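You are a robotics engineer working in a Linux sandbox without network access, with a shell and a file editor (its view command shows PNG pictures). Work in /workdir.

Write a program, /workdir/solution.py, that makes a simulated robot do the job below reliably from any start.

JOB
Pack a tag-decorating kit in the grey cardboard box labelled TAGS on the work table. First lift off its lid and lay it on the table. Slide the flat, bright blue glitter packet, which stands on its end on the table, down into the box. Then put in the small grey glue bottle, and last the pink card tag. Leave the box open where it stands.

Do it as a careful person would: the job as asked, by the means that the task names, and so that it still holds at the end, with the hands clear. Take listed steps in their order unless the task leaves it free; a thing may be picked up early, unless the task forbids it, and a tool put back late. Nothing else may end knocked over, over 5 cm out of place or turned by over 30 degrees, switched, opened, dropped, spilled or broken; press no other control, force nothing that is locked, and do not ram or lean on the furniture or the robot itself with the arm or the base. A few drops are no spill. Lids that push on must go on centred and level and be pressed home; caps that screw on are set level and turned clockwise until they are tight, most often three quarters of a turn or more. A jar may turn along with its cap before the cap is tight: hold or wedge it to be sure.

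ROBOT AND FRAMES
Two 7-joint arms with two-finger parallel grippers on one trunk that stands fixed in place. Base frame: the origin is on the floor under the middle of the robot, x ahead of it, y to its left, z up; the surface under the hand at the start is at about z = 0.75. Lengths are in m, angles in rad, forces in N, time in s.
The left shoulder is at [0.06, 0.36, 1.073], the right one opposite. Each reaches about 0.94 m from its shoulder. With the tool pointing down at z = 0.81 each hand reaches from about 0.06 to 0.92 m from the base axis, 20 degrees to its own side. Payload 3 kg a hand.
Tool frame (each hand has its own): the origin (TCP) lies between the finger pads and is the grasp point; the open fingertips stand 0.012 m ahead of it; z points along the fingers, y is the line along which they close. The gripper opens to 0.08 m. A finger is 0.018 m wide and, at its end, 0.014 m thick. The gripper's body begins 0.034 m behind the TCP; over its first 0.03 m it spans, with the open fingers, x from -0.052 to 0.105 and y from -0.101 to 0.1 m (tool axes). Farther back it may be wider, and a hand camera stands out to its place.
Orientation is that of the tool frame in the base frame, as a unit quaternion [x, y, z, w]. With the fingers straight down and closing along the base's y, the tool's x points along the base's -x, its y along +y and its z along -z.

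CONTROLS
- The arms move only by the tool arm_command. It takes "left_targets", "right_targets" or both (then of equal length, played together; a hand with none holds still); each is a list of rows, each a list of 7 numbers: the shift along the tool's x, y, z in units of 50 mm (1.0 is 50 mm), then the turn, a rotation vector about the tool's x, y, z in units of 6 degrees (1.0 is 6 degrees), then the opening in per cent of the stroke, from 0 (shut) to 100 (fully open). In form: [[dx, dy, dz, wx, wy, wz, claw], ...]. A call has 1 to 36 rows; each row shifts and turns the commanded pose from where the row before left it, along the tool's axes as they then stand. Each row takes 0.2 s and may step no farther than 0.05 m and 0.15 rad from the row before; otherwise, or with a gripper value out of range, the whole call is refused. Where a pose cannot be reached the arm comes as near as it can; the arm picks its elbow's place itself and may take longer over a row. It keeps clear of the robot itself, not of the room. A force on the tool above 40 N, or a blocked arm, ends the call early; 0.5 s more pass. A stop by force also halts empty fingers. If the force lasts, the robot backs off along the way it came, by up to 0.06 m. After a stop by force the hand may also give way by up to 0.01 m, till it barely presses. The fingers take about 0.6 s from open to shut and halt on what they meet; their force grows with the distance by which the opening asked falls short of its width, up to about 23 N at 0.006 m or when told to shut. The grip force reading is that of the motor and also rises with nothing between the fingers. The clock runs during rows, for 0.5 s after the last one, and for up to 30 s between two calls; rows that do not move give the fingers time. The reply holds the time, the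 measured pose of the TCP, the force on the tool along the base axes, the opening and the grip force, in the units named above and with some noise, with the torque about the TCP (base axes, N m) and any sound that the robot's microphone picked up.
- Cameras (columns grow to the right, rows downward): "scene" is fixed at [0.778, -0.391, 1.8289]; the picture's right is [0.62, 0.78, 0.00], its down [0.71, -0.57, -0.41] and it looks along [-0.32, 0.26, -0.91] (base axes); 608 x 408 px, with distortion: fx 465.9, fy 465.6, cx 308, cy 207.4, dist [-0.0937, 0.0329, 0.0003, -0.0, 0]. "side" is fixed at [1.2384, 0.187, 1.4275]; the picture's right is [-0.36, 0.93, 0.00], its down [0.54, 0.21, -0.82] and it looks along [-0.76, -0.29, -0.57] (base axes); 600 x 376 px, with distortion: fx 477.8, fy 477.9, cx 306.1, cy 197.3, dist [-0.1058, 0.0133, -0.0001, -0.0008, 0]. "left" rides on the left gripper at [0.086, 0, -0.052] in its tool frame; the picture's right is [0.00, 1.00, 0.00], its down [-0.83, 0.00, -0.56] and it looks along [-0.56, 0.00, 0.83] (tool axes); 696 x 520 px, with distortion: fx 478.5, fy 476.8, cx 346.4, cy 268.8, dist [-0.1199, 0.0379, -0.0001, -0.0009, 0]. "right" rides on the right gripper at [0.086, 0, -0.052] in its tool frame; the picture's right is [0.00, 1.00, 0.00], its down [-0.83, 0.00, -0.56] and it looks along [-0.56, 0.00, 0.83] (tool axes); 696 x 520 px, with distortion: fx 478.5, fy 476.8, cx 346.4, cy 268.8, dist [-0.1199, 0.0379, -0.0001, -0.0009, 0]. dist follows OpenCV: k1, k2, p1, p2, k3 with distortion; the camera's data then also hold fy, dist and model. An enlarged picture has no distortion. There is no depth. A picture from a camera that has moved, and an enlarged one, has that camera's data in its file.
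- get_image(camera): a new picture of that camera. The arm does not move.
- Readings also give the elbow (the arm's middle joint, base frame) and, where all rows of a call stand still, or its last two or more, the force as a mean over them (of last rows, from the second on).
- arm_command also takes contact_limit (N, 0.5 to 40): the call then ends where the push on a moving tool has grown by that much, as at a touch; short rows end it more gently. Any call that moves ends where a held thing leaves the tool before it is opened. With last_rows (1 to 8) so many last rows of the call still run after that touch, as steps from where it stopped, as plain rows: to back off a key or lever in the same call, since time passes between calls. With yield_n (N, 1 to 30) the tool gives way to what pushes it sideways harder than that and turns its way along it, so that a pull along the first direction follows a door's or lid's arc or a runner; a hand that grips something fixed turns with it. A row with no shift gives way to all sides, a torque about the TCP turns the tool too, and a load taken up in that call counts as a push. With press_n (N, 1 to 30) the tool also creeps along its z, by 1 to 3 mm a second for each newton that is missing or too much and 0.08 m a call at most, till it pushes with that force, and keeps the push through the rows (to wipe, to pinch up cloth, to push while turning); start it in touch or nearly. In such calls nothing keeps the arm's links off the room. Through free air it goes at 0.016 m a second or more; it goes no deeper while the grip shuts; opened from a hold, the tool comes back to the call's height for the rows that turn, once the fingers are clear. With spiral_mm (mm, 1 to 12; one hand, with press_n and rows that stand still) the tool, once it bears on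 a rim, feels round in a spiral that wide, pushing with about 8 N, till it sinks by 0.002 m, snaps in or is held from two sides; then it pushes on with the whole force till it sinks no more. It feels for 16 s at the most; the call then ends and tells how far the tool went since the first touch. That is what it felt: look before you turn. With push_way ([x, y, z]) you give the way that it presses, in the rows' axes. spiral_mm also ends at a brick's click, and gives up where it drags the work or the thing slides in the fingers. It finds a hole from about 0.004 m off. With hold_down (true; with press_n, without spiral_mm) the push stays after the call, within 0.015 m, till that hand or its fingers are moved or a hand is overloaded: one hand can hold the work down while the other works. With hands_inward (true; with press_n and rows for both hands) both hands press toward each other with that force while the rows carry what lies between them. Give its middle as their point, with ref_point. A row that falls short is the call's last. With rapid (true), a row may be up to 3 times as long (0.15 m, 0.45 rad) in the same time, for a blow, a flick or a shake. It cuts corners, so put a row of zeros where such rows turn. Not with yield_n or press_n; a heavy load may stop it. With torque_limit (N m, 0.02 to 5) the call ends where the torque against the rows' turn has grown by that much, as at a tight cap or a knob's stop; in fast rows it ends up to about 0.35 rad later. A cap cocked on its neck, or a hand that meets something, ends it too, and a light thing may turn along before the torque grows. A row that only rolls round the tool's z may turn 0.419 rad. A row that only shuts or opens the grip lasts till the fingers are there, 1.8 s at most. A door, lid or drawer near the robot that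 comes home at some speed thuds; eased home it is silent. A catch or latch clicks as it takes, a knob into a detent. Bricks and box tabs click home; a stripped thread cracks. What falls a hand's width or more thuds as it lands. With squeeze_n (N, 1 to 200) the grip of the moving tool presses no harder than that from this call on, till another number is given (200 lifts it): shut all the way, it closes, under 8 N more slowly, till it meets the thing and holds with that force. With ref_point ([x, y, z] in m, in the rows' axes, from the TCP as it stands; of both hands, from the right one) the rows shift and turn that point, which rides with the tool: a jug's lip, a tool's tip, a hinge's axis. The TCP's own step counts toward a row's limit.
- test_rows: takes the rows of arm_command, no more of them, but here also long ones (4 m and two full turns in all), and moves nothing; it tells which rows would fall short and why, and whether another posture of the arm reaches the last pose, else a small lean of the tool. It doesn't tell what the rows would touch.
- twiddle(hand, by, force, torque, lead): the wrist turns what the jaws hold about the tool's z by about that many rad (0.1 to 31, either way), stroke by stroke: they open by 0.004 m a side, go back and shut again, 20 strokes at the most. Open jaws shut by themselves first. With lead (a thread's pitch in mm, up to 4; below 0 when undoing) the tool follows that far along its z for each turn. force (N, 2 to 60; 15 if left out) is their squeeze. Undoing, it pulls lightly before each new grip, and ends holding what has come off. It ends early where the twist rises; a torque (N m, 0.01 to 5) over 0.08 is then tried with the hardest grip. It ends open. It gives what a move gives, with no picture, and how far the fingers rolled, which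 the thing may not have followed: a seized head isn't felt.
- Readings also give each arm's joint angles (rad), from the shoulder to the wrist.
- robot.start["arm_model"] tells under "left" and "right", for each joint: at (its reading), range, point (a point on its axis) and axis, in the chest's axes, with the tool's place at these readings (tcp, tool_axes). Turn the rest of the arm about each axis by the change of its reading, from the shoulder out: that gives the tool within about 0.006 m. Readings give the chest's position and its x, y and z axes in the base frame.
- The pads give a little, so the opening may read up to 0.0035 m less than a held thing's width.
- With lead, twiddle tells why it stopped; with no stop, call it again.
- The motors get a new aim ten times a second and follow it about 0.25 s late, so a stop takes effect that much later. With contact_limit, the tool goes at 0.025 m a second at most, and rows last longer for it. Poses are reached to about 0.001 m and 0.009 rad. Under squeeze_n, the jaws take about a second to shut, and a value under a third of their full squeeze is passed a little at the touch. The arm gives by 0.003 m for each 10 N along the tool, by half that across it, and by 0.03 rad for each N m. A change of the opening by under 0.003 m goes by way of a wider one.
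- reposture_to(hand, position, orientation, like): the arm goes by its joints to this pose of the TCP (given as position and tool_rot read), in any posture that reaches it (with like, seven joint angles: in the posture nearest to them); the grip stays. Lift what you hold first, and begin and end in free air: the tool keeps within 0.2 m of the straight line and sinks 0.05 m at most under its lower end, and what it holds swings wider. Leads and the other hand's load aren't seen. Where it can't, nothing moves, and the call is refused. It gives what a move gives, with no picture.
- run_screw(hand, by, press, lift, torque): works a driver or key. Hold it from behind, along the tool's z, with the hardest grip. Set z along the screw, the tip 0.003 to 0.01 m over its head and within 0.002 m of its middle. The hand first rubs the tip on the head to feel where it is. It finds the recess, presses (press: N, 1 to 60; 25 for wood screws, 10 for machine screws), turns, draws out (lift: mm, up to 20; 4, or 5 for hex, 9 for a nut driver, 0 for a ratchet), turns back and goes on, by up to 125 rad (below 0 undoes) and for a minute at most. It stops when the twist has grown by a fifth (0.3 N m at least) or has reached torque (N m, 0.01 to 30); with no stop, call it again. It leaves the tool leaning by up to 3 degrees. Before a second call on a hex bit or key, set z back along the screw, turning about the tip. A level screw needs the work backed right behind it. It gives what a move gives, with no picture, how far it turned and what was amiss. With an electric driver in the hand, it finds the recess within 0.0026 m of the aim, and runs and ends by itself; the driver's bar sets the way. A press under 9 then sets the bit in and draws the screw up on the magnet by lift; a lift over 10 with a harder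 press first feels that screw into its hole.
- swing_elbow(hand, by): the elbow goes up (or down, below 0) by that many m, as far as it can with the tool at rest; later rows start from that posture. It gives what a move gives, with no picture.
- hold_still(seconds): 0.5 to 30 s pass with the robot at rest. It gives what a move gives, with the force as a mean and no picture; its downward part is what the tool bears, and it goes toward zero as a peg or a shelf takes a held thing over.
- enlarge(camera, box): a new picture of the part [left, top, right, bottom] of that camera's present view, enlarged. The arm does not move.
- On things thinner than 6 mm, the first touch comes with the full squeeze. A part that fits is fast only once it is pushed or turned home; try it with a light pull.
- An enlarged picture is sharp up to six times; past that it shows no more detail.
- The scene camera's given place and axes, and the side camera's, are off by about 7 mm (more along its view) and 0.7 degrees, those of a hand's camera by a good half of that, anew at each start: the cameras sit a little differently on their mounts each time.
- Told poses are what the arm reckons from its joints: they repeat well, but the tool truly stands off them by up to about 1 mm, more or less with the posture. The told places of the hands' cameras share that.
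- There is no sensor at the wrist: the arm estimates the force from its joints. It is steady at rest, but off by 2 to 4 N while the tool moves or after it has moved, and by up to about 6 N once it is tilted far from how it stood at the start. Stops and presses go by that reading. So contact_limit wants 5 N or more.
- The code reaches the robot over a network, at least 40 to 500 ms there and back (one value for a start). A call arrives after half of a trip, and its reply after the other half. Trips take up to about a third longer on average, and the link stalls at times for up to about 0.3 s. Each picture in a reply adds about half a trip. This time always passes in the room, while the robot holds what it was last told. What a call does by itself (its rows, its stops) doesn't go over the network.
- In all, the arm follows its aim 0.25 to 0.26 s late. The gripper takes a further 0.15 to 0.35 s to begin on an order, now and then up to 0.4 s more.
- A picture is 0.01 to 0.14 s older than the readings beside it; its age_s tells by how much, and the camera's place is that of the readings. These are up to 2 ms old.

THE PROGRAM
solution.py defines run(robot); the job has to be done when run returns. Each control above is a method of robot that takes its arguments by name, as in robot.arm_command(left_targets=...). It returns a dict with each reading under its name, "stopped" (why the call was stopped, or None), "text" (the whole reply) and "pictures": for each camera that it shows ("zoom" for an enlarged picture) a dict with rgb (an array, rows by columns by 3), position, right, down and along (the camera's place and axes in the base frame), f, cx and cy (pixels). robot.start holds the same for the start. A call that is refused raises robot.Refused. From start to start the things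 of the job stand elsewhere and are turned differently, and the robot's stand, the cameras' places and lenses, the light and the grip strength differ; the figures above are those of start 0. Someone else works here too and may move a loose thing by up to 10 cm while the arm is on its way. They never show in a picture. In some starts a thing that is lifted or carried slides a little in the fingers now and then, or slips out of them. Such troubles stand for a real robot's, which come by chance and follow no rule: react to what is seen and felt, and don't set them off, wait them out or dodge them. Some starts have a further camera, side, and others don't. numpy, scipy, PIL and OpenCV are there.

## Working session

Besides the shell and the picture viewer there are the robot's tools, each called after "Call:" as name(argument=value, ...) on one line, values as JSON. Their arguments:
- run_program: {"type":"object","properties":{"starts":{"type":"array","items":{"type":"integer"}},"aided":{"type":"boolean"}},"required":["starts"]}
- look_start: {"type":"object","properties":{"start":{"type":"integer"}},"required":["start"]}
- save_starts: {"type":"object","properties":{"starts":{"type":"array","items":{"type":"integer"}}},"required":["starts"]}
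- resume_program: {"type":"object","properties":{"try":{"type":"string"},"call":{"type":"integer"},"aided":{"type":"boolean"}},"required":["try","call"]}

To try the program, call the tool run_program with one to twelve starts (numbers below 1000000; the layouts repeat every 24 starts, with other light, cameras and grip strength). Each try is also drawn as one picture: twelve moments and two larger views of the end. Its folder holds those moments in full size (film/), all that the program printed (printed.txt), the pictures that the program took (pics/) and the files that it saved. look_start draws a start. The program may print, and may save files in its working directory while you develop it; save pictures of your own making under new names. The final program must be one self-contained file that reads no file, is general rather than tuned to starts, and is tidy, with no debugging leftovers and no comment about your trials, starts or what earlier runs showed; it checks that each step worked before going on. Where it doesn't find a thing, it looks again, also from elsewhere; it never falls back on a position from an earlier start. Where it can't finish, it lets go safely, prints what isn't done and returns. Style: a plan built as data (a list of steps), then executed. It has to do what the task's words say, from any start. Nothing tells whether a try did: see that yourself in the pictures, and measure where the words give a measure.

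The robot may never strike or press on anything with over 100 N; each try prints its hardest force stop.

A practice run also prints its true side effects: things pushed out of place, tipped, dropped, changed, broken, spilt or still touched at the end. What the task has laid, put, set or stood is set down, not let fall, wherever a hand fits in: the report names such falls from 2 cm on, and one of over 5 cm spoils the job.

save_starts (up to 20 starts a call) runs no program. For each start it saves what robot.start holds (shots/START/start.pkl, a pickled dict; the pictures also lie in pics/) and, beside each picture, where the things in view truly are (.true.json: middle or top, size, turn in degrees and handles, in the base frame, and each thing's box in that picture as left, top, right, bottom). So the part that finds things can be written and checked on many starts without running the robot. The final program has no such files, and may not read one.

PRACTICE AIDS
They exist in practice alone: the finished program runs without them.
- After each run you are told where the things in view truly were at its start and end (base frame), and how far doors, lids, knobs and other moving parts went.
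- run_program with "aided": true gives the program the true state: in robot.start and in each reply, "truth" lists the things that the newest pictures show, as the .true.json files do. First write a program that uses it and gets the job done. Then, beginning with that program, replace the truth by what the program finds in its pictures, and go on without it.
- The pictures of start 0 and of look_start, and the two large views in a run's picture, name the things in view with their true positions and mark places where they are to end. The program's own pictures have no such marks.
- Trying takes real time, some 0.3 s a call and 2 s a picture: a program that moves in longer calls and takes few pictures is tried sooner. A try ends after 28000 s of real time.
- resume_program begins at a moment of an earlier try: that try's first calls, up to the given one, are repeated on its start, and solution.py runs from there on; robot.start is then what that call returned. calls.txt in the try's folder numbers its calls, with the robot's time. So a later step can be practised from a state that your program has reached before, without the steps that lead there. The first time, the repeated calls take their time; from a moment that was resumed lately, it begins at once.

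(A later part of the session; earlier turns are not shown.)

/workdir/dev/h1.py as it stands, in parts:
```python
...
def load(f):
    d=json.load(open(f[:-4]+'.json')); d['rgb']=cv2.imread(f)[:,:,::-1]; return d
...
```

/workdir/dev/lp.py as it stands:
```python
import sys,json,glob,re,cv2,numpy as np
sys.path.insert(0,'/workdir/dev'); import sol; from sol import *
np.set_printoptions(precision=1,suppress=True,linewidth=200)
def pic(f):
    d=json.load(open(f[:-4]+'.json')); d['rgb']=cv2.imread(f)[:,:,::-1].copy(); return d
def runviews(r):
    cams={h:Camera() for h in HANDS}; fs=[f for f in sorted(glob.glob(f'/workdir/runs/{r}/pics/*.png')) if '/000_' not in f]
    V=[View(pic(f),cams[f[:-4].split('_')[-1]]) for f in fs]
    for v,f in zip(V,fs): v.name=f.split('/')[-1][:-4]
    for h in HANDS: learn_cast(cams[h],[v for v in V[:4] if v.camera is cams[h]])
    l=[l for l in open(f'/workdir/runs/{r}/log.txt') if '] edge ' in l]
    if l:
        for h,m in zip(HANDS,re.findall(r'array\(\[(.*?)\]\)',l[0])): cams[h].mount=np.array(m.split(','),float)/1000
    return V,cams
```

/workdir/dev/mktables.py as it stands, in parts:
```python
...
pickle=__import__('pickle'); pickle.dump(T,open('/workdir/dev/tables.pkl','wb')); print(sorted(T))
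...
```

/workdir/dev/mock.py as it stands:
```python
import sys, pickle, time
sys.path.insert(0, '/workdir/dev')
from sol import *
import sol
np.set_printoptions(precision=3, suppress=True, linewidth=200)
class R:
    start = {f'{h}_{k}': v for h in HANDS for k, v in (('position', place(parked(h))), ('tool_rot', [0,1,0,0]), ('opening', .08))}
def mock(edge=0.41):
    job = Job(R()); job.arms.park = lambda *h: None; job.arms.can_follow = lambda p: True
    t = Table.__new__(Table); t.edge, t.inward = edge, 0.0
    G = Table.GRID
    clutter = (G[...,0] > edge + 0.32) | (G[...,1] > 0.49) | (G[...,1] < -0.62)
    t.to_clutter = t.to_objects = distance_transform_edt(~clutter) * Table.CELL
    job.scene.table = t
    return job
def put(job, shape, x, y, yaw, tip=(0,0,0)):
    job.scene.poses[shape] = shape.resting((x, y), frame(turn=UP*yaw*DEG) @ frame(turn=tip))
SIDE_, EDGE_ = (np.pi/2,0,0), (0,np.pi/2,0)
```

```bash
cd /workdir && sed -n 431,860p src/d_steps.py
```

```text
        side = shape.half[0] if shape is BOTTLE else abs(spin[:3, 0]) @ shape.half
        offset = 0 if depth is None else np.copysign(1, pitch) * (side - depth)
        grip = pose @ spin @ tool((offset, 0, height), 0, pitch * DEG)
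        if abs(grip[2, 1]) < 0.1 and grip[2, 2] < -0.4 and abs(offset) < side:
            if shape is BOTTLE:
                yield cost, grip, Load(shape, inverse(grip) @ pose @ spin, 0.016 if height > 0.025 else 0.028)
            else:
                yield cost, grip, Load(shape, inverse(grip) @ pose, 2 * abs(spin[:3, 1]) @ shape.half)


def grasps(job, shape):
    """Grasps with their costs; one that cannot put the thing straight into the box costs more."""
    scene = job.scene
    pose = scene.poses[shape]
    for cost, grip, load in grips(shape, pose):
        cost += tightness(shape.distance(pose, apply(grip, HAND_BODY)).min(), 0.003, 0.006)
        for hand in HANDS:
            effort = cost + max(strain(hand, grip), strain(hand, grip @ frame((0, 0, -HOVER))))
            if not np.isfinite(effort):
                continue
            effort += min(stowing_cost(job, hand, load), 4) + 0.1 * angle_between(grip, job.arms.aim[hand])
            for penalty, slack in ((0, 0.03), (0.3, 0.014)):
                grasp = Grasp(hand, grip, min(load.width + slack, STROKE), load)
                points = np.vstack([apply(at, hand_points(grasp.opening)) for at in (grip, grasp.hover)])
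                room = tightness(scene.gap(points, shape, TAG), 0.003, 0.015) + 0.3 * scene.table.crowding(points)
                yield effort + penalty + room + tightness(points[:, 2].min() - TABLE, 0.0005, 0.003), grasp


def fetch(job, shape):
    """Pick the thing up; gives the hand that has it."""
    arms, scene = job.arms, job.scene

    def leads_on(grasp):
        onward = min(stowing_cost(job, grasp.hand, grasp.load),
                     min((cost for cost, _ in rests(job, grasp.hand, grasp.load)), default=np.inf))
        arms.park(OTHER[grasp.hand])
        return np.isfinite(onward) and arms.can_follow({grasp.hand: arms.route(grasp.hand, grasp.hover) + [grasp.pose]})

    for _ in range(4):
        grasp = cheapest(grasps(job, shape), f"the {shape.name} cannot be grasped where it is", leads_on, tries=24)
        hand, before = grasp.hand, scene.poses[shape]
        arms.claw[hand] = grasp.opening
        arms.travel(hand, grasp.hover)
        if not scene.follow([scene.snap(hand)], shape):
            scene.locate(shape)
        elif apart(before, scene.poses[shape]) < 0.005 and angle_between(before, scene.poses[shape]) < 5 * DEG:
            break
    else:
        raise Trouble(f"the {shape.name} keeps moving")
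    grasp.pose = scene.poses[shape] @ inverse(before) @ grasp.pose
    arms.trim(hand, grasp.hover)
    if arms.feel(hand, HOVER * grasp.pose[:3, 2], limit=8) > 0.005:
        raise Trouble(f"the fingers met something on their way to the {shape.name}")
    arms.grip(hand, 0)
    if abs(arms.opening(hand) + 0.0015 - grasp.load.width) > 0.005:
        let_go(job, hand, grasp.opening)
        raise Trouble(f"the fingers did not close on the {shape.name}")
    arms.load[hand] = grasp.load
    del scene.poses[shape]
    lift(job, hand)
    return hand


def lift(job, hand):
    """Raise the held thing, drawing it in from the table's edge as far as its neighbours allow."""
    arms, scene, load = job.arms, job.scene, job.arms.load[hand]
    start = shifted(arms.aim[hand], UP * 0.03)
    inward = max(0.14 - scene.table.inside(place(start)), 0) * heading(scene.table.inward)
    body = np.vstack([hand_points(load.width), apply(load.pose, shell(load.shape.half))])
    for share in (1, 0.5, 0):
        top = overhead(hand, shifted(start, share * inward))
        if all(scene.gap(apply(between(start, top, part), body)) > 0.02 for part in np.linspace(0.2, 1, 6)):
            break
    arms.move({hand: [start]}, step=0.01)
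    arms.move({hand: [top]}, step=0.03)


def rests(job, hand, load):
    """Poses in which the held thing can be set on the table, with their costs."""
    scene, table = job.scene, job.scene.table
    here, box = place(job.arms.aim[hand]), place(scene.poses.get(BOX, job.arms.aim[hand]))

    def spot_cost(spot):
        handy = min(sum(tightness(spare_reach(h, tool(at + 0.12 * UP, 0)), 0.02, 0.08) for at in (spot, box))
                    for h in HANDS)
        gap = min([shape.distance(pose, spot) for shape, pose in scene.obstacles(load.shape)])
        return (tightness(table.room(spot[None])[0], 0.05, 0.08) + tightness(gap, 0.06, 0.14) + min(handy, 3)
                + tightness(table.inside(spot), 0.06, 0.12) + tightness(spare_reach(hand, tool(spot, 0)), 0, 0.15)
                + np.linalg.norm(spot - here))

    spots = [table.spot(inside, across) for inside in np.arange(0.08, 0.3, 0.04) for across in np.arange(-0.56, 0.45, 0.04)]
    points = hand_points(min(load.width + 0.02, STROKE))
    for cost, spot in sorted(((spot_cost(spot), spot) for spot in spots), key=lambda pair: pair[0])[:20]:
        for turn in (turn for tip in TIPS[load.shape] for turn in turns(12, 2 * np.pi, vec(*tip, 0) * DEG)):
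            rest = load.shape.resting(spot, turn)
            pose = rest @ inverse(load.pose)
            level = load.shape is TAG or abs(pose[2, 1]) < 0.1
            if level and pose[2, 2] < -0.3 and np.isfinite(cost + strain(hand, pose)):
                body = apply(pose, points)
                room = (tightness(scene.gap(body, load.shape), 0.01, 0.06) + table.crowding(body)
                        + tightness(body[:, 2].min() - TABLE, 0.001, 0.01))
                lying = (abs(rest[2, 2]) < 0.1) * (8 + 2 * rest[0, 2])  # its top end had best point to the robot
                yield cost + strain(hand, pose) - pose[0, 2] + room + lying, rest


def set_down(job, hand):
    """Stand the held thing on a free spot of the table."""
    arms, scene = job.arms, job.scene
    load = arms.load[hand]

    def over(rest, height):
        return shifted(rest @ inverse(load.pose), UP * height)
    arms.park(OTHER[hand])
    rest = cheapest(rests(job, hand, load), f"there is no place to set the {load.shape.name} down",
                    lambda rest: arms.can_follow({hand: arms.route(hand, over(rest, 0))}), tries=30)
    arms.travel(hand, over(rest, 0.04))
    if load.shape is not TAG:
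        see_load(job, hand, scene.snap(hand))
        arms.move({hand: [over(rest, 0.015)]}, step=0.01, turn=0.06)
    arms.feel(hand, -UP * (arms.pose(hand)[2, 3] - over(rest, -0.004)[2, 3]), limit=5)
    let_go(job, hand, load.width + 0.02)
    scene.poses[load.shape] = rest


def pack(job, shape):
    job.scene.recall(BOX)
    for _ in range(4):
        job.scene.locate(shape)
        hand = fetch(job, shape)
        if np.isfinite(stowing_cost(job, hand, job.arms.load[hand])):
            return stow(job, hand)
        set_down(job, hand)
    raise Trouble(f"no grasp brings the {shape.name} to the box")


# ---------------------------------------------------------------- the tag
# It lies too flat to be gripped and would buckle between the jaws, so the fingertips slide it until one end
# juts over the table's edge, where it is pinched by its faces.

STAGING, BRINK = 0.066, 0.021  # the tag's middle from the edge: before the last stroke, and after it
PINCH_ROLL = 56 * DEG
TAG_RIM = shell((TAG.half[0], 0, TAG.half[2]), pitch=0.02)
DRAG_CELL = 4


@dataclass(eq=False)
class Berth:
    """A place along the table's edge where a hand can pinch the tag, and how the tag has to be turned there."""
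    hand: str
    across: float
    skew: float


BERTHS = [Berth(hand, -SIDE[hand] * across, -SIDE[hand] * 25 * DEG * (across > 0.17))
          for hand in HANDS for across in np.arange(-0.1, 0.31, 0.05)]


@dataclass(eq=False)
class Stroke:
    hand: str
    press: np.ndarray
    opening: float
    middle: np.ndarray
    shift: np.ndarray
    turn: float

    def motion(self, share):
        return shifted(about(self.middle, UP * self.turn * share), self.shift * share)


def tag_axis(scene):
    """The bearing of the tag's length, away from the robot."""
    return scene.table.inward + wrap(bearing(scene.poses[TAG][:3, 2]) - scene.table.inward, np.pi)


def drag_tolls(scene, points):
    """What it costs, by the metre, to slide the tag through these places."""
    room = np.min([scene.table.room(points), scene.table.inside(points) + 0.025]
                  + [shape.distance(pose, points) - 0.015 * (shape is BOX) for shape, pose in scene.obstacles(TAG)], 0)
    return 1 + 6 * ramp(room, 0.085, 0.035) + 60 * ramp(room, 0.035, 0.025)


def drag_costs(scene, goal):
    """A function that gives the cost of the best way from a place to the goal."""
    grid = Table.GRID[::DRAG_CELL, ::DRAG_CELL]
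    toll = drag_tolls(scene, grid) * DRAG_CELL * Table.CELL
    distance = np.linalg.norm(grid - goal, axis=-1)
    cost = np.where(distance < 0.015, distance, 1e3)
    for _ in range(120):
        for way in itertools.product((-1, 0, 1), repeat=2):
            cost = np.minimum(cost, np.roll(cost, way, (0, 1)) + toll * np.hypot(*way))
    return lambda point: scene.table.lookup(cost, point[None], DRAG_CELL)[0]


def pinch_path(hand, middle, axis):
    """From over the table down to the end of a tag that lies along this bearing, one finger passing behind it."""
    yaw = axis - SIDE[hand] * np.pi / 2
    end = vec(*middle[:2], TABLE) - TAG.half[2] * heading(axis)
    grip = tool(end, yaw, 0, -SIDE[hand] * PINCH_ROLL) @ frame((0, 0, 0.003))
    return [tool((*(end + 0.1 * heading(axis))[:2], TRAVEL), yaw), shifted(grip, UP * 0.17), shifted(grip, UP * 0.06), grip]


def pinched_tag(reverse=False):
    return Load(TAG, frame((0, 0, TAG.half[2] + 0.001), (0, np.pi * reverse, 0)), 0.001)


def can_pinch(job, hand, middle, axis):
    job.arms.park(OTHER[hand])
    path = pinch_path(hand, middle, axis)
    return job.arms.can_follow({hand: job.arms.route(hand, path[0]) + path[1:]})


def choose_berth(job):
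    scene, table = job.scene, job.scene.table
    to_tag = drag_costs(scene, vec(*place(scene.poses[TAG])[:2], TABLE))
    options = []
    for berth in BERTHS:
        way = np.linspace(table.spot(STAGING, berth.across), table.spot(BRINK, berth.across), 5)
        points = apply(pinch_path(berth.hand, way[-1], table.inward + berth.skew)[-1], hand_points(STROKE))
        room = tightness(scene.gap(way, TAG), 0.04, 0.11) + tightness(scene.gap(points, TAG), 0.01, 0.04)
        effort = 0.3 * stowing_cost(job, berth.hand, pinched_tag()) + abs(berth.across + 0.1 * SIDE[berth.hand])
        options.append((to_tag(way[0]) + room + effort, berth))
    return cheapest(options, "there is no free stretch of the table's edge", tries=len(BERTHS),
                    accept=lambda berth: can_pinch(job, berth.hand, table.spot(BRINK, berth.across), table.inward + berth.skew))


def tag_moves(scene, berth):
    """Shifts and turns of the tag, each with how much nearer to the berth it leads, the best first."""
    table = scene.table
    skew = wrap(tag_axis(scene) - table.inward - berth.skew, np.pi)
    middle, staging = vec(*place(scene.poses[TAG])[:2], TABLE), table.spot(STAGING, berth.across)
    to_goal = drag_costs(scene, staging)
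    shifts = [length * heading(way) for length in (0.04, 0.08, 0.12) for way in np.arange(0, 360, 15) * DEG]
    shifts += [np.zeros(3)] + [staging - middle] * int(np.linalg.norm(staging - middle) < 0.14)
    now, moves = to_goal(middle) + 0.3 * abs(skew), []
    for shift, turn in itertools.product(shifts, (-skew, -skew / 2, 0) if abs(skew) > 8 * DEG else (0,)):
        passage = drag_tolls(scene, np.linspace(middle, middle + shift, 8)).mean() * np.linalg.norm(shift)
        if turn or np.linalg.norm(shift) > 0.01:
            moves.append((now - to_goal(middle + shift) - 0.5 * passage - 0.3 * abs(skew + turn), shift, turn))
    aside = abs((middle - staging) @ heading(table.inward + np.pi / 2))
    if abs(skew) < 10 * DEG and aside < 0.025 and table.inside(middle) < 0.13:
        moves.append((now + 1, table.spot(BRINK, berth.across) - middle, 0))
    return sorted(moves, key=lambda move: -move[0])


def strokes(job, shift, turn):
    """Ways to make this move with the fingertips, with their costs. Only spread fingers can turn the tag."""
    scene, table = job.scene, job.scene.table
    tag = scene.poses[TAG]
    middle, axis = vec(*place(tag)[:2], TABLE), bearing(tag[:3, 2])
    shares = np.linspace(0, 1, 6)
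    presses = [(0, 0.068, 0, axis + side * np.pi / 2) for side in (-1, 1)]
    if not turn:
        presses += [(0.1 + 5 * abs(offset) + 0.1 * abs(np.sin(yaw)), 0.016, offset, axis + yaw)
                    for offset in (0, -0.012, 0.012, -0.022, 0.022) for yaw in np.arange(0, 360, 30) * DEG]
    for cost, opening, offset, yaw in presses:
        press = tool(middle + offset * heading(axis) + FINGERTIP * UP, yaw)
        motions = [Stroke(None, press, opening, middle, shift, turn).motion(share) for share in shares]
        rims = [apply(motion @ tag, TAG_RIM) for motion in motions]
        rooms = [min(scene.gap(rim, TAG), table.room(rim).min()) for rim in rims]
        if min(rooms) < min(rooms[0] - 0.001, 0.008):
            return
        poses = [motion @ press for motion in motions]
        tips = apply(poses[-1], np.vstack(fingers(opening))[[0, 2, 6, 8, 63, 65, 69, 71]])
        cost += tightness(table.inside(tips).min(), 0.003, 0.015)
        swept = np.vstack([apply(pose, hand_points(opening)) for pose in poses])
        cost += tightness(scene.gap(swept, TAG), 0.005, 0.025) + table.crowding(swept)
        for hand in HANDS if np.isfinite(cost) else ():
            effort = max(strain(hand, pose) for pose in poses) + 0.2 * min(apart(job.arms.aim[hand], press), 0.5)
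            if abs(stance(hand, poses[-1])[3] - stance(hand, press)[3] - turn) < 0.1:
                yield cost + 0.5 * effort, Stroke(hand, press, opening, middle, shift, turn)


def next_stroke(job, berth):
    """The stroke that gains most; the hand goes over clutter only if nothing else gains at all."""
    crowded = []
    for gain, shift, turn in tag_moves(job.scene, berth):
        if crowded and gain < 0.01:
            break
        cost, stroke = min(strokes(job, shift, turn), key=lambda option: option[0], default=(np.inf, None))
        if cost < CROWDED:
            return stroke
        if np.isfinite(cost):
            crowded.append((-gain, stroke))
    return cheapest(crowded, "the tag cannot be slid from where it is")


def drag(job, stroke):
    """Press the fingertips on the tag and make the stroke, unless the tag turns out to lie elsewhere."""
    arms, scene, hand = job.arms, job.scene, stroke.hand
    before = scene.poses[TAG]
    arms.claw[hand] = stroke.opening
    arms.travel(hand, shifted(stroke.press, UP * 0.025))
    if not scene.follow([scene.snap(hand)], TAG):
        return scene.locate(TAG)
    if apart(before, scene.poses[TAG]) > 0.005 or angle_between(before, scene.poses[TAG]) > 5 * DEG:
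        return
    press = scene.poses[TAG] @ inverse(before) @ stroke.press
    arms.trim(hand, shifted(press, UP * 0.02), within=0.001)
    if not 0.001 < arms.feel(hand, -UP * 0.026, limit=5) < 0.014:
        raise Trouble("the fingertips did not come down on the tag")
    press[2, 3] = arms.pose(hand)[2, 3]
    count = int(max(np.linalg.norm(stroke.shift) / 0.0045, abs(stroke.turn) / 0.038)) + 2
    path = [press] * 3 + [stroke.motion(share) @ press for share in np.linspace(0, 1, count)]
    arms.send({hand: path}, step=0.006, turn=0.05, press_n=10)
    moved = arms.pose(hand) @ inverse(press) @ scene.poses[TAG]
    scene.poses[TAG] = TAG.resting(place(moved), frame(turn=UP * (bearing(moved[:3, 2]) - bearing(before[:3, 2]))) @ before)
    arms.move({hand: [shifted(arms.aim[hand], UP * height) for height in (0.004, 0.008, 0.1)]}, step=0.025)
    if not scene.follow([scene.snap(hand)], TAG):
        scene.locate(TAG)


def slide_to_edge(job):
    """Slide the tag until it juts over the edge; gives the hand that is to pinch it."""
    scene, table = job.scene, job.scene.table
    berth = choose_berth(job)
    for _ in range(16):
        middle, axis = place(scene.poses[TAG]), tag_axis(scene)
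        jutting = table.inside(middle) < BRINK + 0.005 and abs(axis - table.inward) < 35 * DEG
        if jutting and can_pinch(job, berth.hand, middle, axis):
            return berth.hand
        drag(job, next_stroke(job, berth))
    raise Trouble("the tag does not get to the table's edge")


def pinch(job, hand):
    """Take the jutting end of the tag between the pads and lift it off the table."""
    arms, scene = job.arms, job.scene
    before = scene.poses[TAG]
    axis = tag_axis(scene)
    entry, above, hover, grip = pinch_path(hand, place(before), axis)
    arms.claw[hand] = STROKE
    arms.travel(hand, entry)
    arms.move({hand: [above, hover]}, step=0.03)
    if not scene.follow([scene.snap(hand)], TAG) or apart(before, scene.poses[TAG]) > 0.008:
        arms.move({hand: [above, entry]})
        raise Trouble("the tag is no longer at the edge")
    arms.move({hand: [grip]}, contact_limit=12)
    arms.trim(hand, grip, within=0.001)
    arms.grip(hand, 0.032)
    arms.grip(hand, 0, squeeze_n=4)
    for height in (0.01, 0.025, 0.05, 0.09):  # the jaws close further as the tag swings into line with them
        arms.send({hand: [shifted(grip, height * (UP + 0.05 * heading(axis)))]}, step=0.005)
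    arms.grip(hand, 0, squeeze_n=200)
    arms.load[hand] = pinched_tag(reverse=before[:3, 2] @ heading(axis) < 0)
    del scene.poses[TAG]
    arms.move({hand: [shifted(grip, 0.15 * UP + 0.08 * heading(axis)), entry]}, step=0.03, turn=0.1)


def show_tag(job, hand):
    """Let the other hand's camera measure how the tag hangs; the hand's own camera sees only its edge."""
    arms, scene, other = job.arms, job.scene, OTHER[hand]
    x, y, _ = place(scene.poses[BOX])
    grip = tool((np.clip(x, scene.table.edge + 0.12, 0.6), np.clip(y, -0.25, 0.25), TRAVEL + 0.01), 0)
    arms.travel(hand, grip)
    for turn in (0, 25 * DEG):
        viewer = tool((0, 0, 0), -SIDE[other] * (np.pi / 2 - turn), -36 * DEG)
        viewer = shifted(viewer, apply(grip, (0, 0, 0.05)) - apply(viewer, CAMERA_AT + 0.34 * CAMERA_WAY))
        arms.travel(other, viewer, alone=False)
        view = scene.snap(other).without(apply(arms.pose(hand), body) for body in (PALM, *fingers(0, 0.003)))
        if see_load(job, hand, view):
            return
    arms.load[hand] = None
    raise Trouble("the tag is not in the fingers")


def pack_tag(job):
    job.scene.recall(BOX)
    job.scene.locate(TAG)
    hand = slide_to_edge(job)
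    pinch(job, hand)
    stow(job, hand)


# ---------------------------------------------------------------- the plan

@dataclass
class Step:
    title: str
    act: Callable
    check: Callable
    tries: int = 4


PLAN = [
    Step("find the things on the table", survey, surveyed, tries=3),
    Step("lay the lid on the table", lay_lid, lid_lies),
    Step("slide the glitter packet into the box", lambda job: pack(job, PACKET), lambda job: in_box(job, PACKET)),
    Step("put the glue bottle into the box", lambda job: pack(job, BOTTLE), lambda job: in_box(job, BOTTLE)),
    Step("put the card tag into the box", pack_tag, lambda job: in_box(job, TAG), tries=5),
]


def free_hands(job):
    """Set down whatever is still held, and raise both hands clear of the things."""
    arms = job.arms
    for hand in HANDS:
        load = arms.load[hand]
        if load and (load.shape is TAG or arms.opening(hand) > 0.004):
            set_down(job, hand)
        arms.load[hand] = None
    for hand in HANDS:
        if arms.aim[hand][2, 3] < GUARDED:
            arms.send({hand: [overhead(hand, arms.aim[hand])]}, step=0.02)
        arms.claw[hand] = STROKE


def carry_out(job, step):
    for _ in range(step.tries):
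        attempt(job, step.act)
        attempt(job, free_hands)
        if attempt(job, step.check):
            return True
    return False


def run(robot):
    job = Job(robot)
    for index, step in enumerate(PLAN):
        if not carry_out(job, step):
            print("Not done:", "; ".join(left.title for left in PLAN[index:]))
            break
        print("Done:", step.title)
    attempt(job, free_hands)
    attempt(job, lambda job: job.arms.park(*HANDS))
```

```bash
cd /workdir && cat dev/hook.py && cat dev/drop.py && cat build.sh && cat dev/all24.py && cat lg.sh && ls
```

```text
# ======== development hook (not part of the final program)
import time as _time, pickle as _pickle, traceback as _tb
np.set_printoptions(precision=3, suppress=True, linewidth=200)
_J = {}
_LOG = open('log.txt', 'w')
def _say(*a):
    j = _J.get('job'); print(f"[{j.arms.reading['time'] if j else 0:6.1f} c{_J.get('n',0)}]", *a, file=_LOG, flush=True)
def _fmt(p): return f"{place(p)*1000 if True else 0}".replace('\n','') + f" x{np.degrees(bearing(p[:3,0])):.1f} z{p[:3,2].round(2)}"
_NAMES = {'shut box':'grey tag box lid','box':'grey tag box','lid':'grey tag box lid','glitter packet':'blue glitter pack','glue bottle':'small glue bottle','card tag':'pink card tag'}
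def _true(shape):
    t = _J.get('truth', {}).get(_NAMES[shape.name]); return '' if not t else f"TRUE {np.array(t['centre'])*1000} {t['yaw']} tilt {t.get('tilt')}"
class _Robot:
    def __init__(s, r): s.r = r; s.start = r.start; s.Refused = r.Refused
    def __getattr__(s, name):
        def call(**k):
            out = getattr(s.r, name)(**k); _J['n'] = _J.get('n', 0) + 1
            for t in out.get('truth') or []: _J.setdefault('truth', {})[t['name']] = t
            if name == 'test_rows' and 'fall short' in out['text']: _say('   test:', out['text'][:260].replace('\n', ' '))
            if name == 'arm_command':
                for w in ('thud', 'click', 'crack', 'sound'):
                    if w in out['text']: _say('   SOUND', out['text'][max(0, out['text'].index(w)-60):][:160].replace('\n', ' ')); break
            return out
        return call
_send = Arms.send
def _send2(self, paths, step=0.04, turn=0.14, **o):
    r = _send(self, paths, step, turn, **o); o.pop('braced', 0)
    for h, p in paths.items():
        s = stance(h, self.pose(h))
        _say(f"  {h[0]} {(s[:3]*1000).round(1)} {np.degrees(s[3:]).round(1)} err {((place(self.pose(h))-place(p[-1]))*1000).round(1)} {np.degrees(angle_between(self.pose(h),p[-1])):.1f} F {self.force(h)} op {self.opening(h)}", o or '', (r or '')[:100].replace('the force on the tool changed by as much as was asked', 'touch').split('; the comm')[0], self.reading[h + '_wrist_torque'] if r else '')
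    return r
Arms.send = _send2
_fit = fit
def fit(views, shape, pose, *a, **k):
    s = _fit(views, shape, pose, *a, **k); _J['last'] = s; return s
_follow = Scene.follow
def _follow2(self, views, shape, guess=None):
    g = self.poses[shape] if guess is None else guess
    ok = _follow(self, views, shape, guess); p = self.poses[shape] if ok else g
    vs = [self.unblocked(v, shape, p) for v in views]; s = _fit(vs, shape, p, reaches=(3,))
    _say(f"follow {shape.name} {ok} m{s.match:.2f} s{s.seen:.2f} {(place(p)*1000).round(1)} x{np.degrees(bearing(p[:3,0])):.1f} up{p[2,2]:.0f} moved {apart(p,g)*1000:.1f}", _true(shape))
    if not ok or s.match < 0.8: _draw(vs[0], shape, p, 'weak')
    return ok
Scene.follow = _follow2
_cal = Scene.calibrate
def _cal2(self, hand, shape, guess):
    ok = _cal(self, hand, shape, guess); s = _J['last']; _say(f"calibrate {hand} {shape.name} {ok} m{s.match:.2f} s{s.seen:.2f} {(place(s.pose)*1000).round(1)}", _true(shape)); return ok
Scene.calibrate = _cal2
def _draw(v, sh, pose, tag):
    im = np.ascontiguousarray((v.rgb[:, :, ::-1] * (0.6 + 0.4 * v.open[..., None])).astype('u1'))
    p, m, n, f, fr = edges(v, sh, pose, 3 * v.doubt(sh, pose))
    for a, b, c in zip(v.project(apply(pose, p)), f, fr):
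        if c: cv2.circle(im, tuple(int(x) for x in a.round()), 1, (0, 255, 0) if b else (0, 0, 255), -1)
    cv2.imwrite(f"dbg_{_J['n']:03d}_{tag}_{sh.name.split()[-1]}.jpg", im)
_see = see_load
def see_load(job, hand, view):
    ok = _see(job, hand, view); l = job.arms.load[hand]; w = job.arms.pose(hand) @ l.pose; s = _fit([view], l.shape, w, SWIVELLED*1e-3, reaches=(3,))
    _say(f"load {l.shape.name} {ok} m{s.match:.2f} s{s.seen:.2f} in hand {(place(l.pose)*1000).round(1)} lean {np.degrees(np.arcsin(l.pose[:2,2])).round(1)} world {(place(w)*1000).round(1)}", _true(l.shape))
    _draw(view, l.shape, w, 'load'); return ok
_shown = shown_inside
def shown_inside(view, shape, mouth):
    c = view.colour("pale" if shape is BOTTLE else shape.colour); ok = _shown(view, shape, mouth)
    _say('inside', shape.name, ok, int(((c > 0.5) & mouth).sum()), _true(shape), _true(BOX))
    np.savez_compressed(f"in_{_J['n']:03d}_{shape.name.split()[-1]}.npz", rgb=view.rgb.astype('u1'), mouth=mouth, cast=view.camera.cast); return ok
def _wrap(name, show=lambda r: ''):
    f = globals()[name]
    def g(*a, **k):
        t = _time.process_time(); _say('>', name)
        try: r = f(*a, **k)
        except Trouble as e: _say('! Trouble in', name, str(e)[:200]); raise
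        _say('<', name, show(r), f'cpu {_time.process_time()-t:.1f}'); return r
    globals()[name] = g
_h = lambda h: np.append((h[:3]*1000).round(), [np.degrees(h[3]).round(), h[4]*1000, *np.degrees(h[5:])])
_wrap('straddle_lid', lambda r: (_h(r[0]), _h(r[1]))); _wrap('lid_place', _h); _wrap('clamp_lid', str)
for _n in ('fetch', 'choose_berth', 'slide_to_edge'): _wrap(_n, str)
for _n in ('set_down', 'stow', 'pinch', 'show_tag'): _wrap(_n)
_wrap('next_stroke', lambda s: f"{s.hand} op {s.opening} shift {(s.shift*1000).round()} turn {np.degrees(s.turn):.0f}")
_attempt = attempt
def attempt(job, action):
    _J['job'] = job
    def act(job):
        try: return action(job)
        except Exception as e: _say('TROUBLE', str(e)[:300] if isinstance(e, Trouble) else _tb.format_exc()); raise
    r = _attempt(job, act)
    if action is survey and job.scene.table: _say('edge', job.scene.table.edge, np.degrees(job.scene.table.inward), [(c.mount*1000).round(1) for c in job.scene.cameras.values()]); cv2.imwrite('room.jpg', np.uint8(np.clip(np.vstack([job.scene.table.to_clutter, job.scene.table.to_objects])*2500, 0, 255)))
    return r
_run = run
def run(robot):
    import io, contextlib
    buf = io.StringIO(); t = _time.time()
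    try:
        with contextlib.redirect_stdout(buf): _run(_Robot(robot))
    except Exception: _say(_tb.format_exc()); print(_tb.format_exc()[-700:])
    lines = buf.getvalue().splitlines()
    print(sum(l.startswith('Done') for l in lines), 'done;', ' | '.join(l[:110] for l in lines if not l.startswith('Done')), f"calls {_J['n']} sim {_J['job'].arms.reading['time']} real {_time.time()-t:.0f}")

# forced drops (development only)
_line = line_up
_dropped = set()
def line_up(job, hand, aside):
    arms = job.arms; load = arms.load[hand]
    if load.shape is not TAG and load.shape not in _dropped:
        _dropped.add(load.shape)
        rng = np.random.default_rng(int(abs(arms.robot.start['left_position'][0]) * 1e4) + len(_dropped))
        slot, pose = cheapest(stowings(job, hand, load), 'x')
        a, b = overhead(hand, arms.aim[hand]), overhead(hand, pose)
        share = rng.choice([-0.5, 0, 0.3, 0.6])
        arms.park(OTHER[hand])
        path = [between(arms.aim[hand], a, 0.5)] if share < 0 else [a, tool(*(lambda s: (s[:3], *s[3:]))(stance(hand, a) * (1 - share) + stance(hand, b) * share))]
        arms.move({hand: path}, step=0.03, turn=0.1)
        arms.claw[hand] = load.width + 0.004
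        arms.send({hand: [frame((0,0,0)) @ arms.aim[hand] @ frame((0.01, 0, 0), (0, 0.25 * rng.uniform(-1, 1), 0))]}, step=0.003, turn=0.05)
        arms.load[hand] = None
        _say('FORCED DROP', load.shape.name, share)
        raise Trouble('forced drop')
    return _line(job, hand, aside)
#!/bin/bash
cd /workdir; cat src/a_vision.py src/b_arms.py src/c_scene.py src/d_steps.py > dev/sol.py
if [ "$1" = final ]; then cp dev/sol.py solution.py; else cat dev/sol.py dev/hook.py $1 > solution.py; fi
python3 -m py_compile solution.py; wc -l dev/sol.py
import sys; sys.path.insert(0,'/workdir/dev')
from mc import *
T=pickle.load(open('/workdir/dev/tables.pkl','rb'))
def real(i,shapes):
    job=layout(i,shapes); job.scene.table=T[i]; return job,0
if __name__=='__main__':
  for i in range(24):
    job,top=real(i,(BOX,PACKET,BOTTLE,TAG)); sc=job.scene; sc.poses[SHUT_BOX]=sc.poses.pop(BOX)
    c,pick=min(lid_pickups(sc),key=lambda o:o[0]); goal=lid_place(job,pick,[])
    cr=[sc.table.crowding(apply(holding(changed(goal,.012),h),LID_HAND)) for h in HANDS]
    s=f"{i:2d} pick {c:.1f} goal {(goal[:2]*1000).round()} {np.degrees(goal[3]):.0f} cost {lid_place_cost(sc,goal,pick):.1f} crowd {np.round(cr,1)}"
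    sc.poses={BOX:sc.poses[SHUT_BOX],TAG:sc.poses[TAG],LID:lid_pose(goal)}
    b=choose_berth(job); t=time.process_time(); s+=f" berth {b.hand[0]} {b.across:.2f}:"
    for k in range(12):
        if sc.table.inside(place(sc.poses[TAG]))<BRINK+.005 and abs(tag_axis(sc)-b.skew)<10*DEG: break
        try: st=next_stroke(job,b)
        except Trouble as e: s+=str(e); break
        s+=f" {st.hand[0]}{'T' if st.turn else 's'}{'!' if sc.table.crowding(apply(st.press,hand_points(st.opening)))>1 else ''}"
        sc.poses[TAG]=st.motion(1)@sc.poses[TAG]; job.arms.aim[st.hand]=st.press
    print(s,f'cpu {time.process_time()-t:.1f}',flush=True)
#!/bin/bash
# lg.sh run from-pattern n : log without plain moves
sed -n "/$2/,\$p" runs/$1/log.txt | grep -v "^\[.*\]   [lr] \[.*op [0-9.]* *\({[^}]*}\)\? *$" | grep -v "follow box True\|^\[.*\] [<>] \|! Trouble" | sed 's/; the commanded pose.*//; s/TRUE \(.*\) TRUE.*/T \1/' | cut -c1-170 | head -${3:-40}
__pycache__
build.sh
dev
ed.py
lg.sh
mont.py
mt.py
pics
runs
shots
solution.py
src
st.py
start0
tab.py
```

```bash
cd /workdir && cat dev/mc.py | head -60; cat dev/mktables.py; python3 - <<'E'
import pickle
L=pickle.load(open('dev/layouts.pkl','rb'))
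print(type(L), len(L))
k=list(L)[0] if isinstance(L,dict) else 0
print(L[21] if 21 in L or not isinstance(L,dict) else L[k])
E
ls shots | head -40
```

```text
import sys; sys.path.insert(0,'/workdir/dev')
from mock import *
L=pickle.load(open('/workdir/dev/layouts.pkl','rb'))
N={BOX:'grey tag box lid',PACKET:'blue glitter pack',BOTTLE:'small glue bottle',TAG:'pink card tag'}
def layout(i, shapes):
    d=L[i]; top=d['work table']['top']; job=mock(top[0]-0.42)
    for s in shapes:
        t=d[N[s]]; put(job,s,*t['centre'][:2],t['yaw'],SIDE_ if s is TAG else (0,0,0))
    return job
def plan(job,shape):
    for cost,g in sorted(grasps(job,shape),key=lambda o:o[0])[:24]:
        if np.isfinite(cost) and (np.isfinite(stowing_cost(job,g.hand,g.load)) or any(np.isfinite(c) for c,_ in rests(job,g.hand,g.load))): return cost,g
if __name__=='__main__':
    rng=np.random.default_rng(int(sys.argv[1])); res={}
    for k in range(int(sys.argv[2])):
        i=k%24
        for shape,tip,name in ((PACKET,SIDE_,'flat'),(PACKET,EDGE_,'edge'),(BOTTLE,SIDE_,'bottle')):
            job=layout(i,(BOX,PACKET,BOTTLE,TAG) if shape is PACKET else (BOX,BOTTLE,TAG)); p0=place(job.scene.poses[shape])
            while True:
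                p=p0+rng.uniform(.03,.13)*heading(rng.uniform(0,7)); put(job,shape,p[0],p[1],rng.uniform(0,360),tip)
                if job.scene.gap(apply(job.scene.poses[shape],shell(shape.half)),shape,TAG)>0.001: break
            if job.scene.table.inside(p)<0.005: r='floor'
            else:
                r='ok' if plan(job,shape) else 'no'
                if r=='no':
                    g=job.scene.gap(apply(job.scene.poses[shape],shell(shape.half)),shape,TAG); keep=job.scene.poses; job.scene.poses={shape:keep[shape],BOX:shifted(keep[BOX],UP*0)}
                    job.scene.gap=lambda *a:1.0
                    r='near' if plan(job,shape) else 'reach'; print(i,name,r,p[:2].round(3),round(g,3),flush=True)
            res.setdefault(name,[]).append(r)
    for n,r in res.items(): print(n,{k:r.count(k) for k in set(r)})
import sys; sys.path.insert(0,'/workdir/dev')
from lp import *
from mc import layout
T={}
cam=frame(CAMERA_AT,Rotation.from_matrix(np.column_stack([(0,1,0),(-.829,0,-.559),(-.559,0,.829)])).as_matrix())
for f in sorted(glob.glob('/workdir/runs/0[12]*_start*/log.txt'),reverse=True):
    r=f.split('/')[3]; i=int(r.split('start')[1])%24
    l=[l for l in open(f) if '] edge ' in l]
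    if i in T or not l or int(r[:3])<15: continue
    n=int(re.search(r' c(\d+)\]',l[0])[1]); V=[v for v in runviews(r)[0] if int(v.name[:3])<=n]
    V=[v.without(apply(v.told@inverse(cam),fg) for fg in fingers(.08,.004)) for v in V]
    sc=layout(i,(BOX,PACKET,BOTTLE,TAG)).scene
    t=Table(V,[apply(p,cuboid(s.half+.012)) for s,p in sc.obstacles()]); t.views=[]; T[i]=t
pickle=__import__('pickle'); pickle.dump(T,open('/workdir/dev/tables.pkl','wb')); print(sorted(T))
cv2.imwrite('/workdir/pics/a.png',np.vstack([np.hstack([np.uint8(255*(T[i].to_clutter>0)*.5+127*(T[i].to_objects>0))[40:280:2,::2] for i in range(k,k+6)]) for k in range(0,24,6)]))
<class 'dict'> 24
{'grey tag box lid': {'name': 'grey tag box lid', 'centre': [0.559, -0.146, 0.882], 'size': [0.16, 0.091, 0.022], 'yaw': 122.0, 'tilt': 0, 'foot_top_z': [0.871, 0.893], 'box': [-20, -3, 29, 47]}, 'work table': {'name': 'work table', 'top': [0.83, -0.1, 0.75], 'size': [1.96, 0.8], 'yaw': -90.0}, 'blue glitter pack': {'name': 'blue glitter pack', 'centre': [0.583, -0.413, 0.806], 'size': [0.071, 0.04, 0.111], 'yaw': 171.0, 'tilt': 0, 'foot_top_z': [0.75, 0.861]}, 'small glue bottle': {'name': 'small glue bottle', 'centre': [0.566, 0.099, 0.792], 'size': [0.028, 0.028, 0.085], 'yaw': -130.0, 'tilt': 0, 'foot_top_z': [0.75, 0.835], 'box': [267, -13, 308, 7]}, 'pink card tag': {'name': 'pink card tag', 'centre': [0.578, 0.212, 0.75], 'size': [0.056, 0.1, 0.001], 'yaw': 92.0, 'tilt': 0, 'foot_top_z': [0.75, 0.751], 'box': [389, -13, 457, 60]}, 'grey tag box': {'name': 'grey tag box', 'centre': [0.559, -0.146, 0.82], 'size': [0.151, 0.082, 0.14], 'yaw': 122.0, 'tilt': 0, 'foot_top_z': [0.75, 0.89], 'box': [-22, -6, 90, 86]}, 'wooden paste brush': {'name': 'wooden paste brush', 'centre': [0.75, 0.11, 0.758], 'size': [0.2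, 0.03, 0.01], 'yaw': -88.0, 'tilt': 0, 'foot_top_z': [0.753, 0.763], 'box': [217, 171, 410, 200]}, 'paste dish': {'name': 'paste dish', 'centre': [0.83, 0.19, 0.762], 'size': [0.09, 0.088, 0.017], 'yaw': -90.0, 'tilt': 0, 'foot_top_z': [0.753, 0.77], 'box': [347, 217, 428, 286]}}
0
1
10
11
12
13
14
15
16
17
18
19
2
20
21
22
23
3
4
5
6
7
8
9
```

```bash
cd /workdir && python3 - <<'E'
import pickle,glob,json
names={}
for i in range(24):
    d={}
    for f in glob.glob(f'shots/{i}/**/*.true.json',recursive=True):
        j=json.load(open(f))
        for t in (j if isinstance(j,list) else j.get('things',j)):
            d[t['name']]=t
    top=d['work table']['top']; edge=top[0]-0.42
    for n,t in d.items():
        if 'centre' in t and not any(k in n for k in ('tag box','glitter','glue bottle','card tag')):
            names.setdefault(n,[]).append((i,round(t['centre'][0]-edge,3),round(t['centre'][1]-top[1],3),t['size'],t['yaw']))
for n,v in names.items(): print(n,len(v),v[:3])
E
```

```text
Traceback (most recent call last):
  File "<stdin>", line 12, in <module>
KeyError: 'size'
```

```bash
cd /workdir && time python3 dev/all24.py; ls runs | tail -15; ls runs/020_start69 | head -30
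```

```text
 0 pick 0.6 goal [481. 280.] 60 cost 0.2 crowd [0. 0.] berth r 0.05: ls lT ls cpu 0.6
 1 pick 0.6 goal [529.  78.] 135 cost 1.7 crowd [0. 0.] berth r 0.30: lT ls cpu 0.2
 2 pick 0.6 goal [530. 280.] 60 cost 0.3 crowd [0. 0.] berth r 0.05: lT ls cpu 0.3
 3 pick 0.8 goal [511. 318.] 90 cost 0.4 crowd [0. 0.] berth r 0.10: rs rs cpu 0.4
 4 pick 1.4 goal [531. 318.] 90 cost 0.6 crowd [0. 0.] berth r 0.10: lT ls cpu 0.3
 5 pick 1.1 goal [570. 360.] 60 cost 1.5 crowd [0. 0.] berth r 0.10: rT rs ls cpu 0.5
 6 pick 1.0 goal [651. 220.] 90 cost 0.1 crowd [0. 0.] berth r 0.10: ls lT ls cpu 0.6
 7 pick 0.6 goal [ 720. -100.] 90 cost 10.4 crowd [4. 0.] berth r 0.10: lT ls ls cpu 0.5
 8 pick 0.6 goal [ 578. -323.] 105 cost 0.0 crowd [0. 0.] berth r 0.15: lT ls cpu 0.3
 9 pick 1.1 goal [538. 202.] 60 cost 0.0 crowd [0. 0.] berth r 0.05: lT ls cpu 0.2
10 pick 0.6 goal [561. 340.] 75 cost 0.2 crowd [4. 0.] berth r 0.10: rT rs cpu 0.2
11 pick 1.4 goal [529. -60.] 150 cost 0.3 crowd [0. 0.] berth r 0.15: lT ls cpu 0.2
12 pick 1.2 goal [610. 160.] 105 cost 0.2 crowd [0. 0.] berth r 0.00: lT ls cpu 0.2
13 pick 1.7 goal [554. -38.] 90 cost 0.2 crowd [0. 0.] berth r 0.15: lT ls ls cpu 0.4
14 pick 1.1 goal [630. 160.] 30 cost 2.7 crowd [0. 0.] berth r 0.10: lT ls cpu 0.2
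15 pick 0.6 goal [557. 260.] 90 cost 0.1 crowd [0. 0.] berth r 0.10: rT rs rs cpu 0.4
16 pick 0.6 goal [569.  80.] 135 cost 1.0 crowd [0.  1.2] berth r 0.30: lT ls ls cpu 0.4
17 pick 0.9 goal [629.  97.] 90 cost 0.1 crowd [0. 0.] berth r 0.25: lT ls ls cpu 0.5
18 pick 0.6 goal [511. 320.] 90 cost 0.4 crowd [0. 0.] berth r 0.00: ls cpu 0.2
19 pick 0.6 goal [580. 300.] 90 cost 0.5 crowd [0. 0.] berth r 0.30: ls ls cpu 0.5
20 pick 0.6 goal [460. 320.] 90 cost 0.0 crowd [0. 0.] berth r 0.10: rT rs cpu 0.2
21 pick 0.6 goal [591. 360.] 30 cost 2.4 crowd [0. 0.] berth r 0.10: ls ls ls cpu 0.6
22 pick 1.4 goal [600. 120.] 135 cost 0.3 crowd [0. 0.] berth r 0.30: lT ls cpu 0.2
23 pick 0.6 goal [529. 240.] 105 cost 0.1 crowd [0. 0.] berth r 0.05: ls cpu 0.2
019_start56
019_start57
019_start59
019_start63
019_start67
019_start68
020_start58
020_start60
020_start66
020_start69
020_start70
020_start76
020_start78
020_start87
021_start51
calls.txt
dbg_090_weak_packet.jpg
dbg_116_weak_packet.jpg
dbg_143_weak_packet.jpg
dbg_151_load_packet.jpg
dbg_169_load_packet.jpg
film
film.png
in_073_packet.npz
in_075_packet.npz
in_077_packet.npz
in_099_packet.npz
in_101_packet.npz
in_103_packet.npz
in_126_packet.npz
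in_128_packet.npz
in_130_packet.npz
in_176_packet.npz
in_191_bottle.npz
in_193_bottle.npz
in_195_bottle.npz
log.txt
pics
printed.txt
room.jpg
solution.py
real	1m4.894s
user	1m2.096s
sys	0m0.180s
```

```bash
cd /workdir && python3 - <<'E'
import pickle,glob,json
names={}
for i in range(24):
    d={}
    for f in glob.glob(f'shots/{i}/**/*.true.json',recursive=True):
        j=json.load(open(f))
        for t in (j if isinstance(j,list) else j.get('things',j)):
            d[t['name']]=t
    top=d['work table']['top']; edge=top[0]-0.42
    for n,t in d.items():
        if 'centre' in t and not any(k in n for k in ('tag box','glitter','glue bottle','card tag')):
            names.setdefault(n,[]).append((i,round(t['centre'][0]-edge,3),round(t['centre'][1]-top[1],3),t.get('size'),t.get('yaw')))
for n,v in names.items(): print(n,len(v),v[:3])
E
ls runs/021_start51; cat runs/021_start51/printed.txt
```

```text
wooden paste brush 15 [(5, 0.34, 0.21, [0.2, 0.03, 0.01], -88.0), (6, 0.34, 0.21, [0.2, 0.03, 0.01], -88.0), (7, 0.34, 0.21, [0.2, 0.03, 0.01], -88.0)]
bone folder 4 [(7, 0.35, 0.401, [0.149, 0.022, 0.006], -82.0), (8, 0.35, 0.401, [0.149, 0.022, 0.006], -82.0), (11, 0.35, 0.401, [0.149, 0.022, 0.006], -82.0)]
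paste dish 5 [(8, 0.42, 0.29, [0.09, 0.088, 0.017], -90.0), (11, 0.42, 0.29, [0.09, 0.088, 0.017], -90.0), (16, 0.42, 0.29, [0.09, 0.088, 0.017], -90.0)]
grey cover board 5 [(8, 0.435, 0.15, [0.154, 0.111, 0.002], -87.0), (11, 0.435, 0.15, [0.154, 0.111, 0.002], -87.0), (15, 0.435, 0.15, [0.154, 0.111, 0.002], -87.0)]
punch lever 2 [(9, 0.376, -0.6, None, None), (20, 0.376, -0.6, None, None)]
red flat brush 5 [(15, 0.354, -0.01, [0.2, 0.024, 0.01], -86.0), (16, 0.354, -0.01, [0.2, 0.024, 0.01], -86.0), (19, 0.354, -0.01, [0.2, 0.024, 0.01], -86.0)]
green paint dish 1 [(19, 0.44, -0.15, [0.09, 0.088, 0.017], -90.0)]
cream cover board 1 [(19, 0.442, -0.013, [0.154, 0.111, 0.002], -87.0)]
calls.txt
film
film.png
pics
printed.txt
solution.py
125.3 [0.6193, -0.3411, 0.8422] 0.07  [([0.604, -0.345, 0.806], 0)]
127.4 [0.6193, -0.3411, 0.8423] 0.0398  [([0.604, -0.345, 0.806], 0)]
128.9 [0.6189, -0.3412, 0.872] 0.0393  [([0.612, -0.343, 0.806], 0)]
130.5 [0.6193, -0.3406, 0.8727] 0.0393  [([0.612, -0.343, 0.807], 0)]
132.1 [0.6194, -0.3405, 0.8725] 0.0393  [([0.612, -0.342, 0.806], 0)]
133.6 [0.6193, -0.3408, 0.8722] 0.0393  [([0.612, -0.343, 0.807], 0)]
135.2 [0.6189, -0.341, 0.8726] 0.0393  [([0.612, -0.343, 0.807], 0)]
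```

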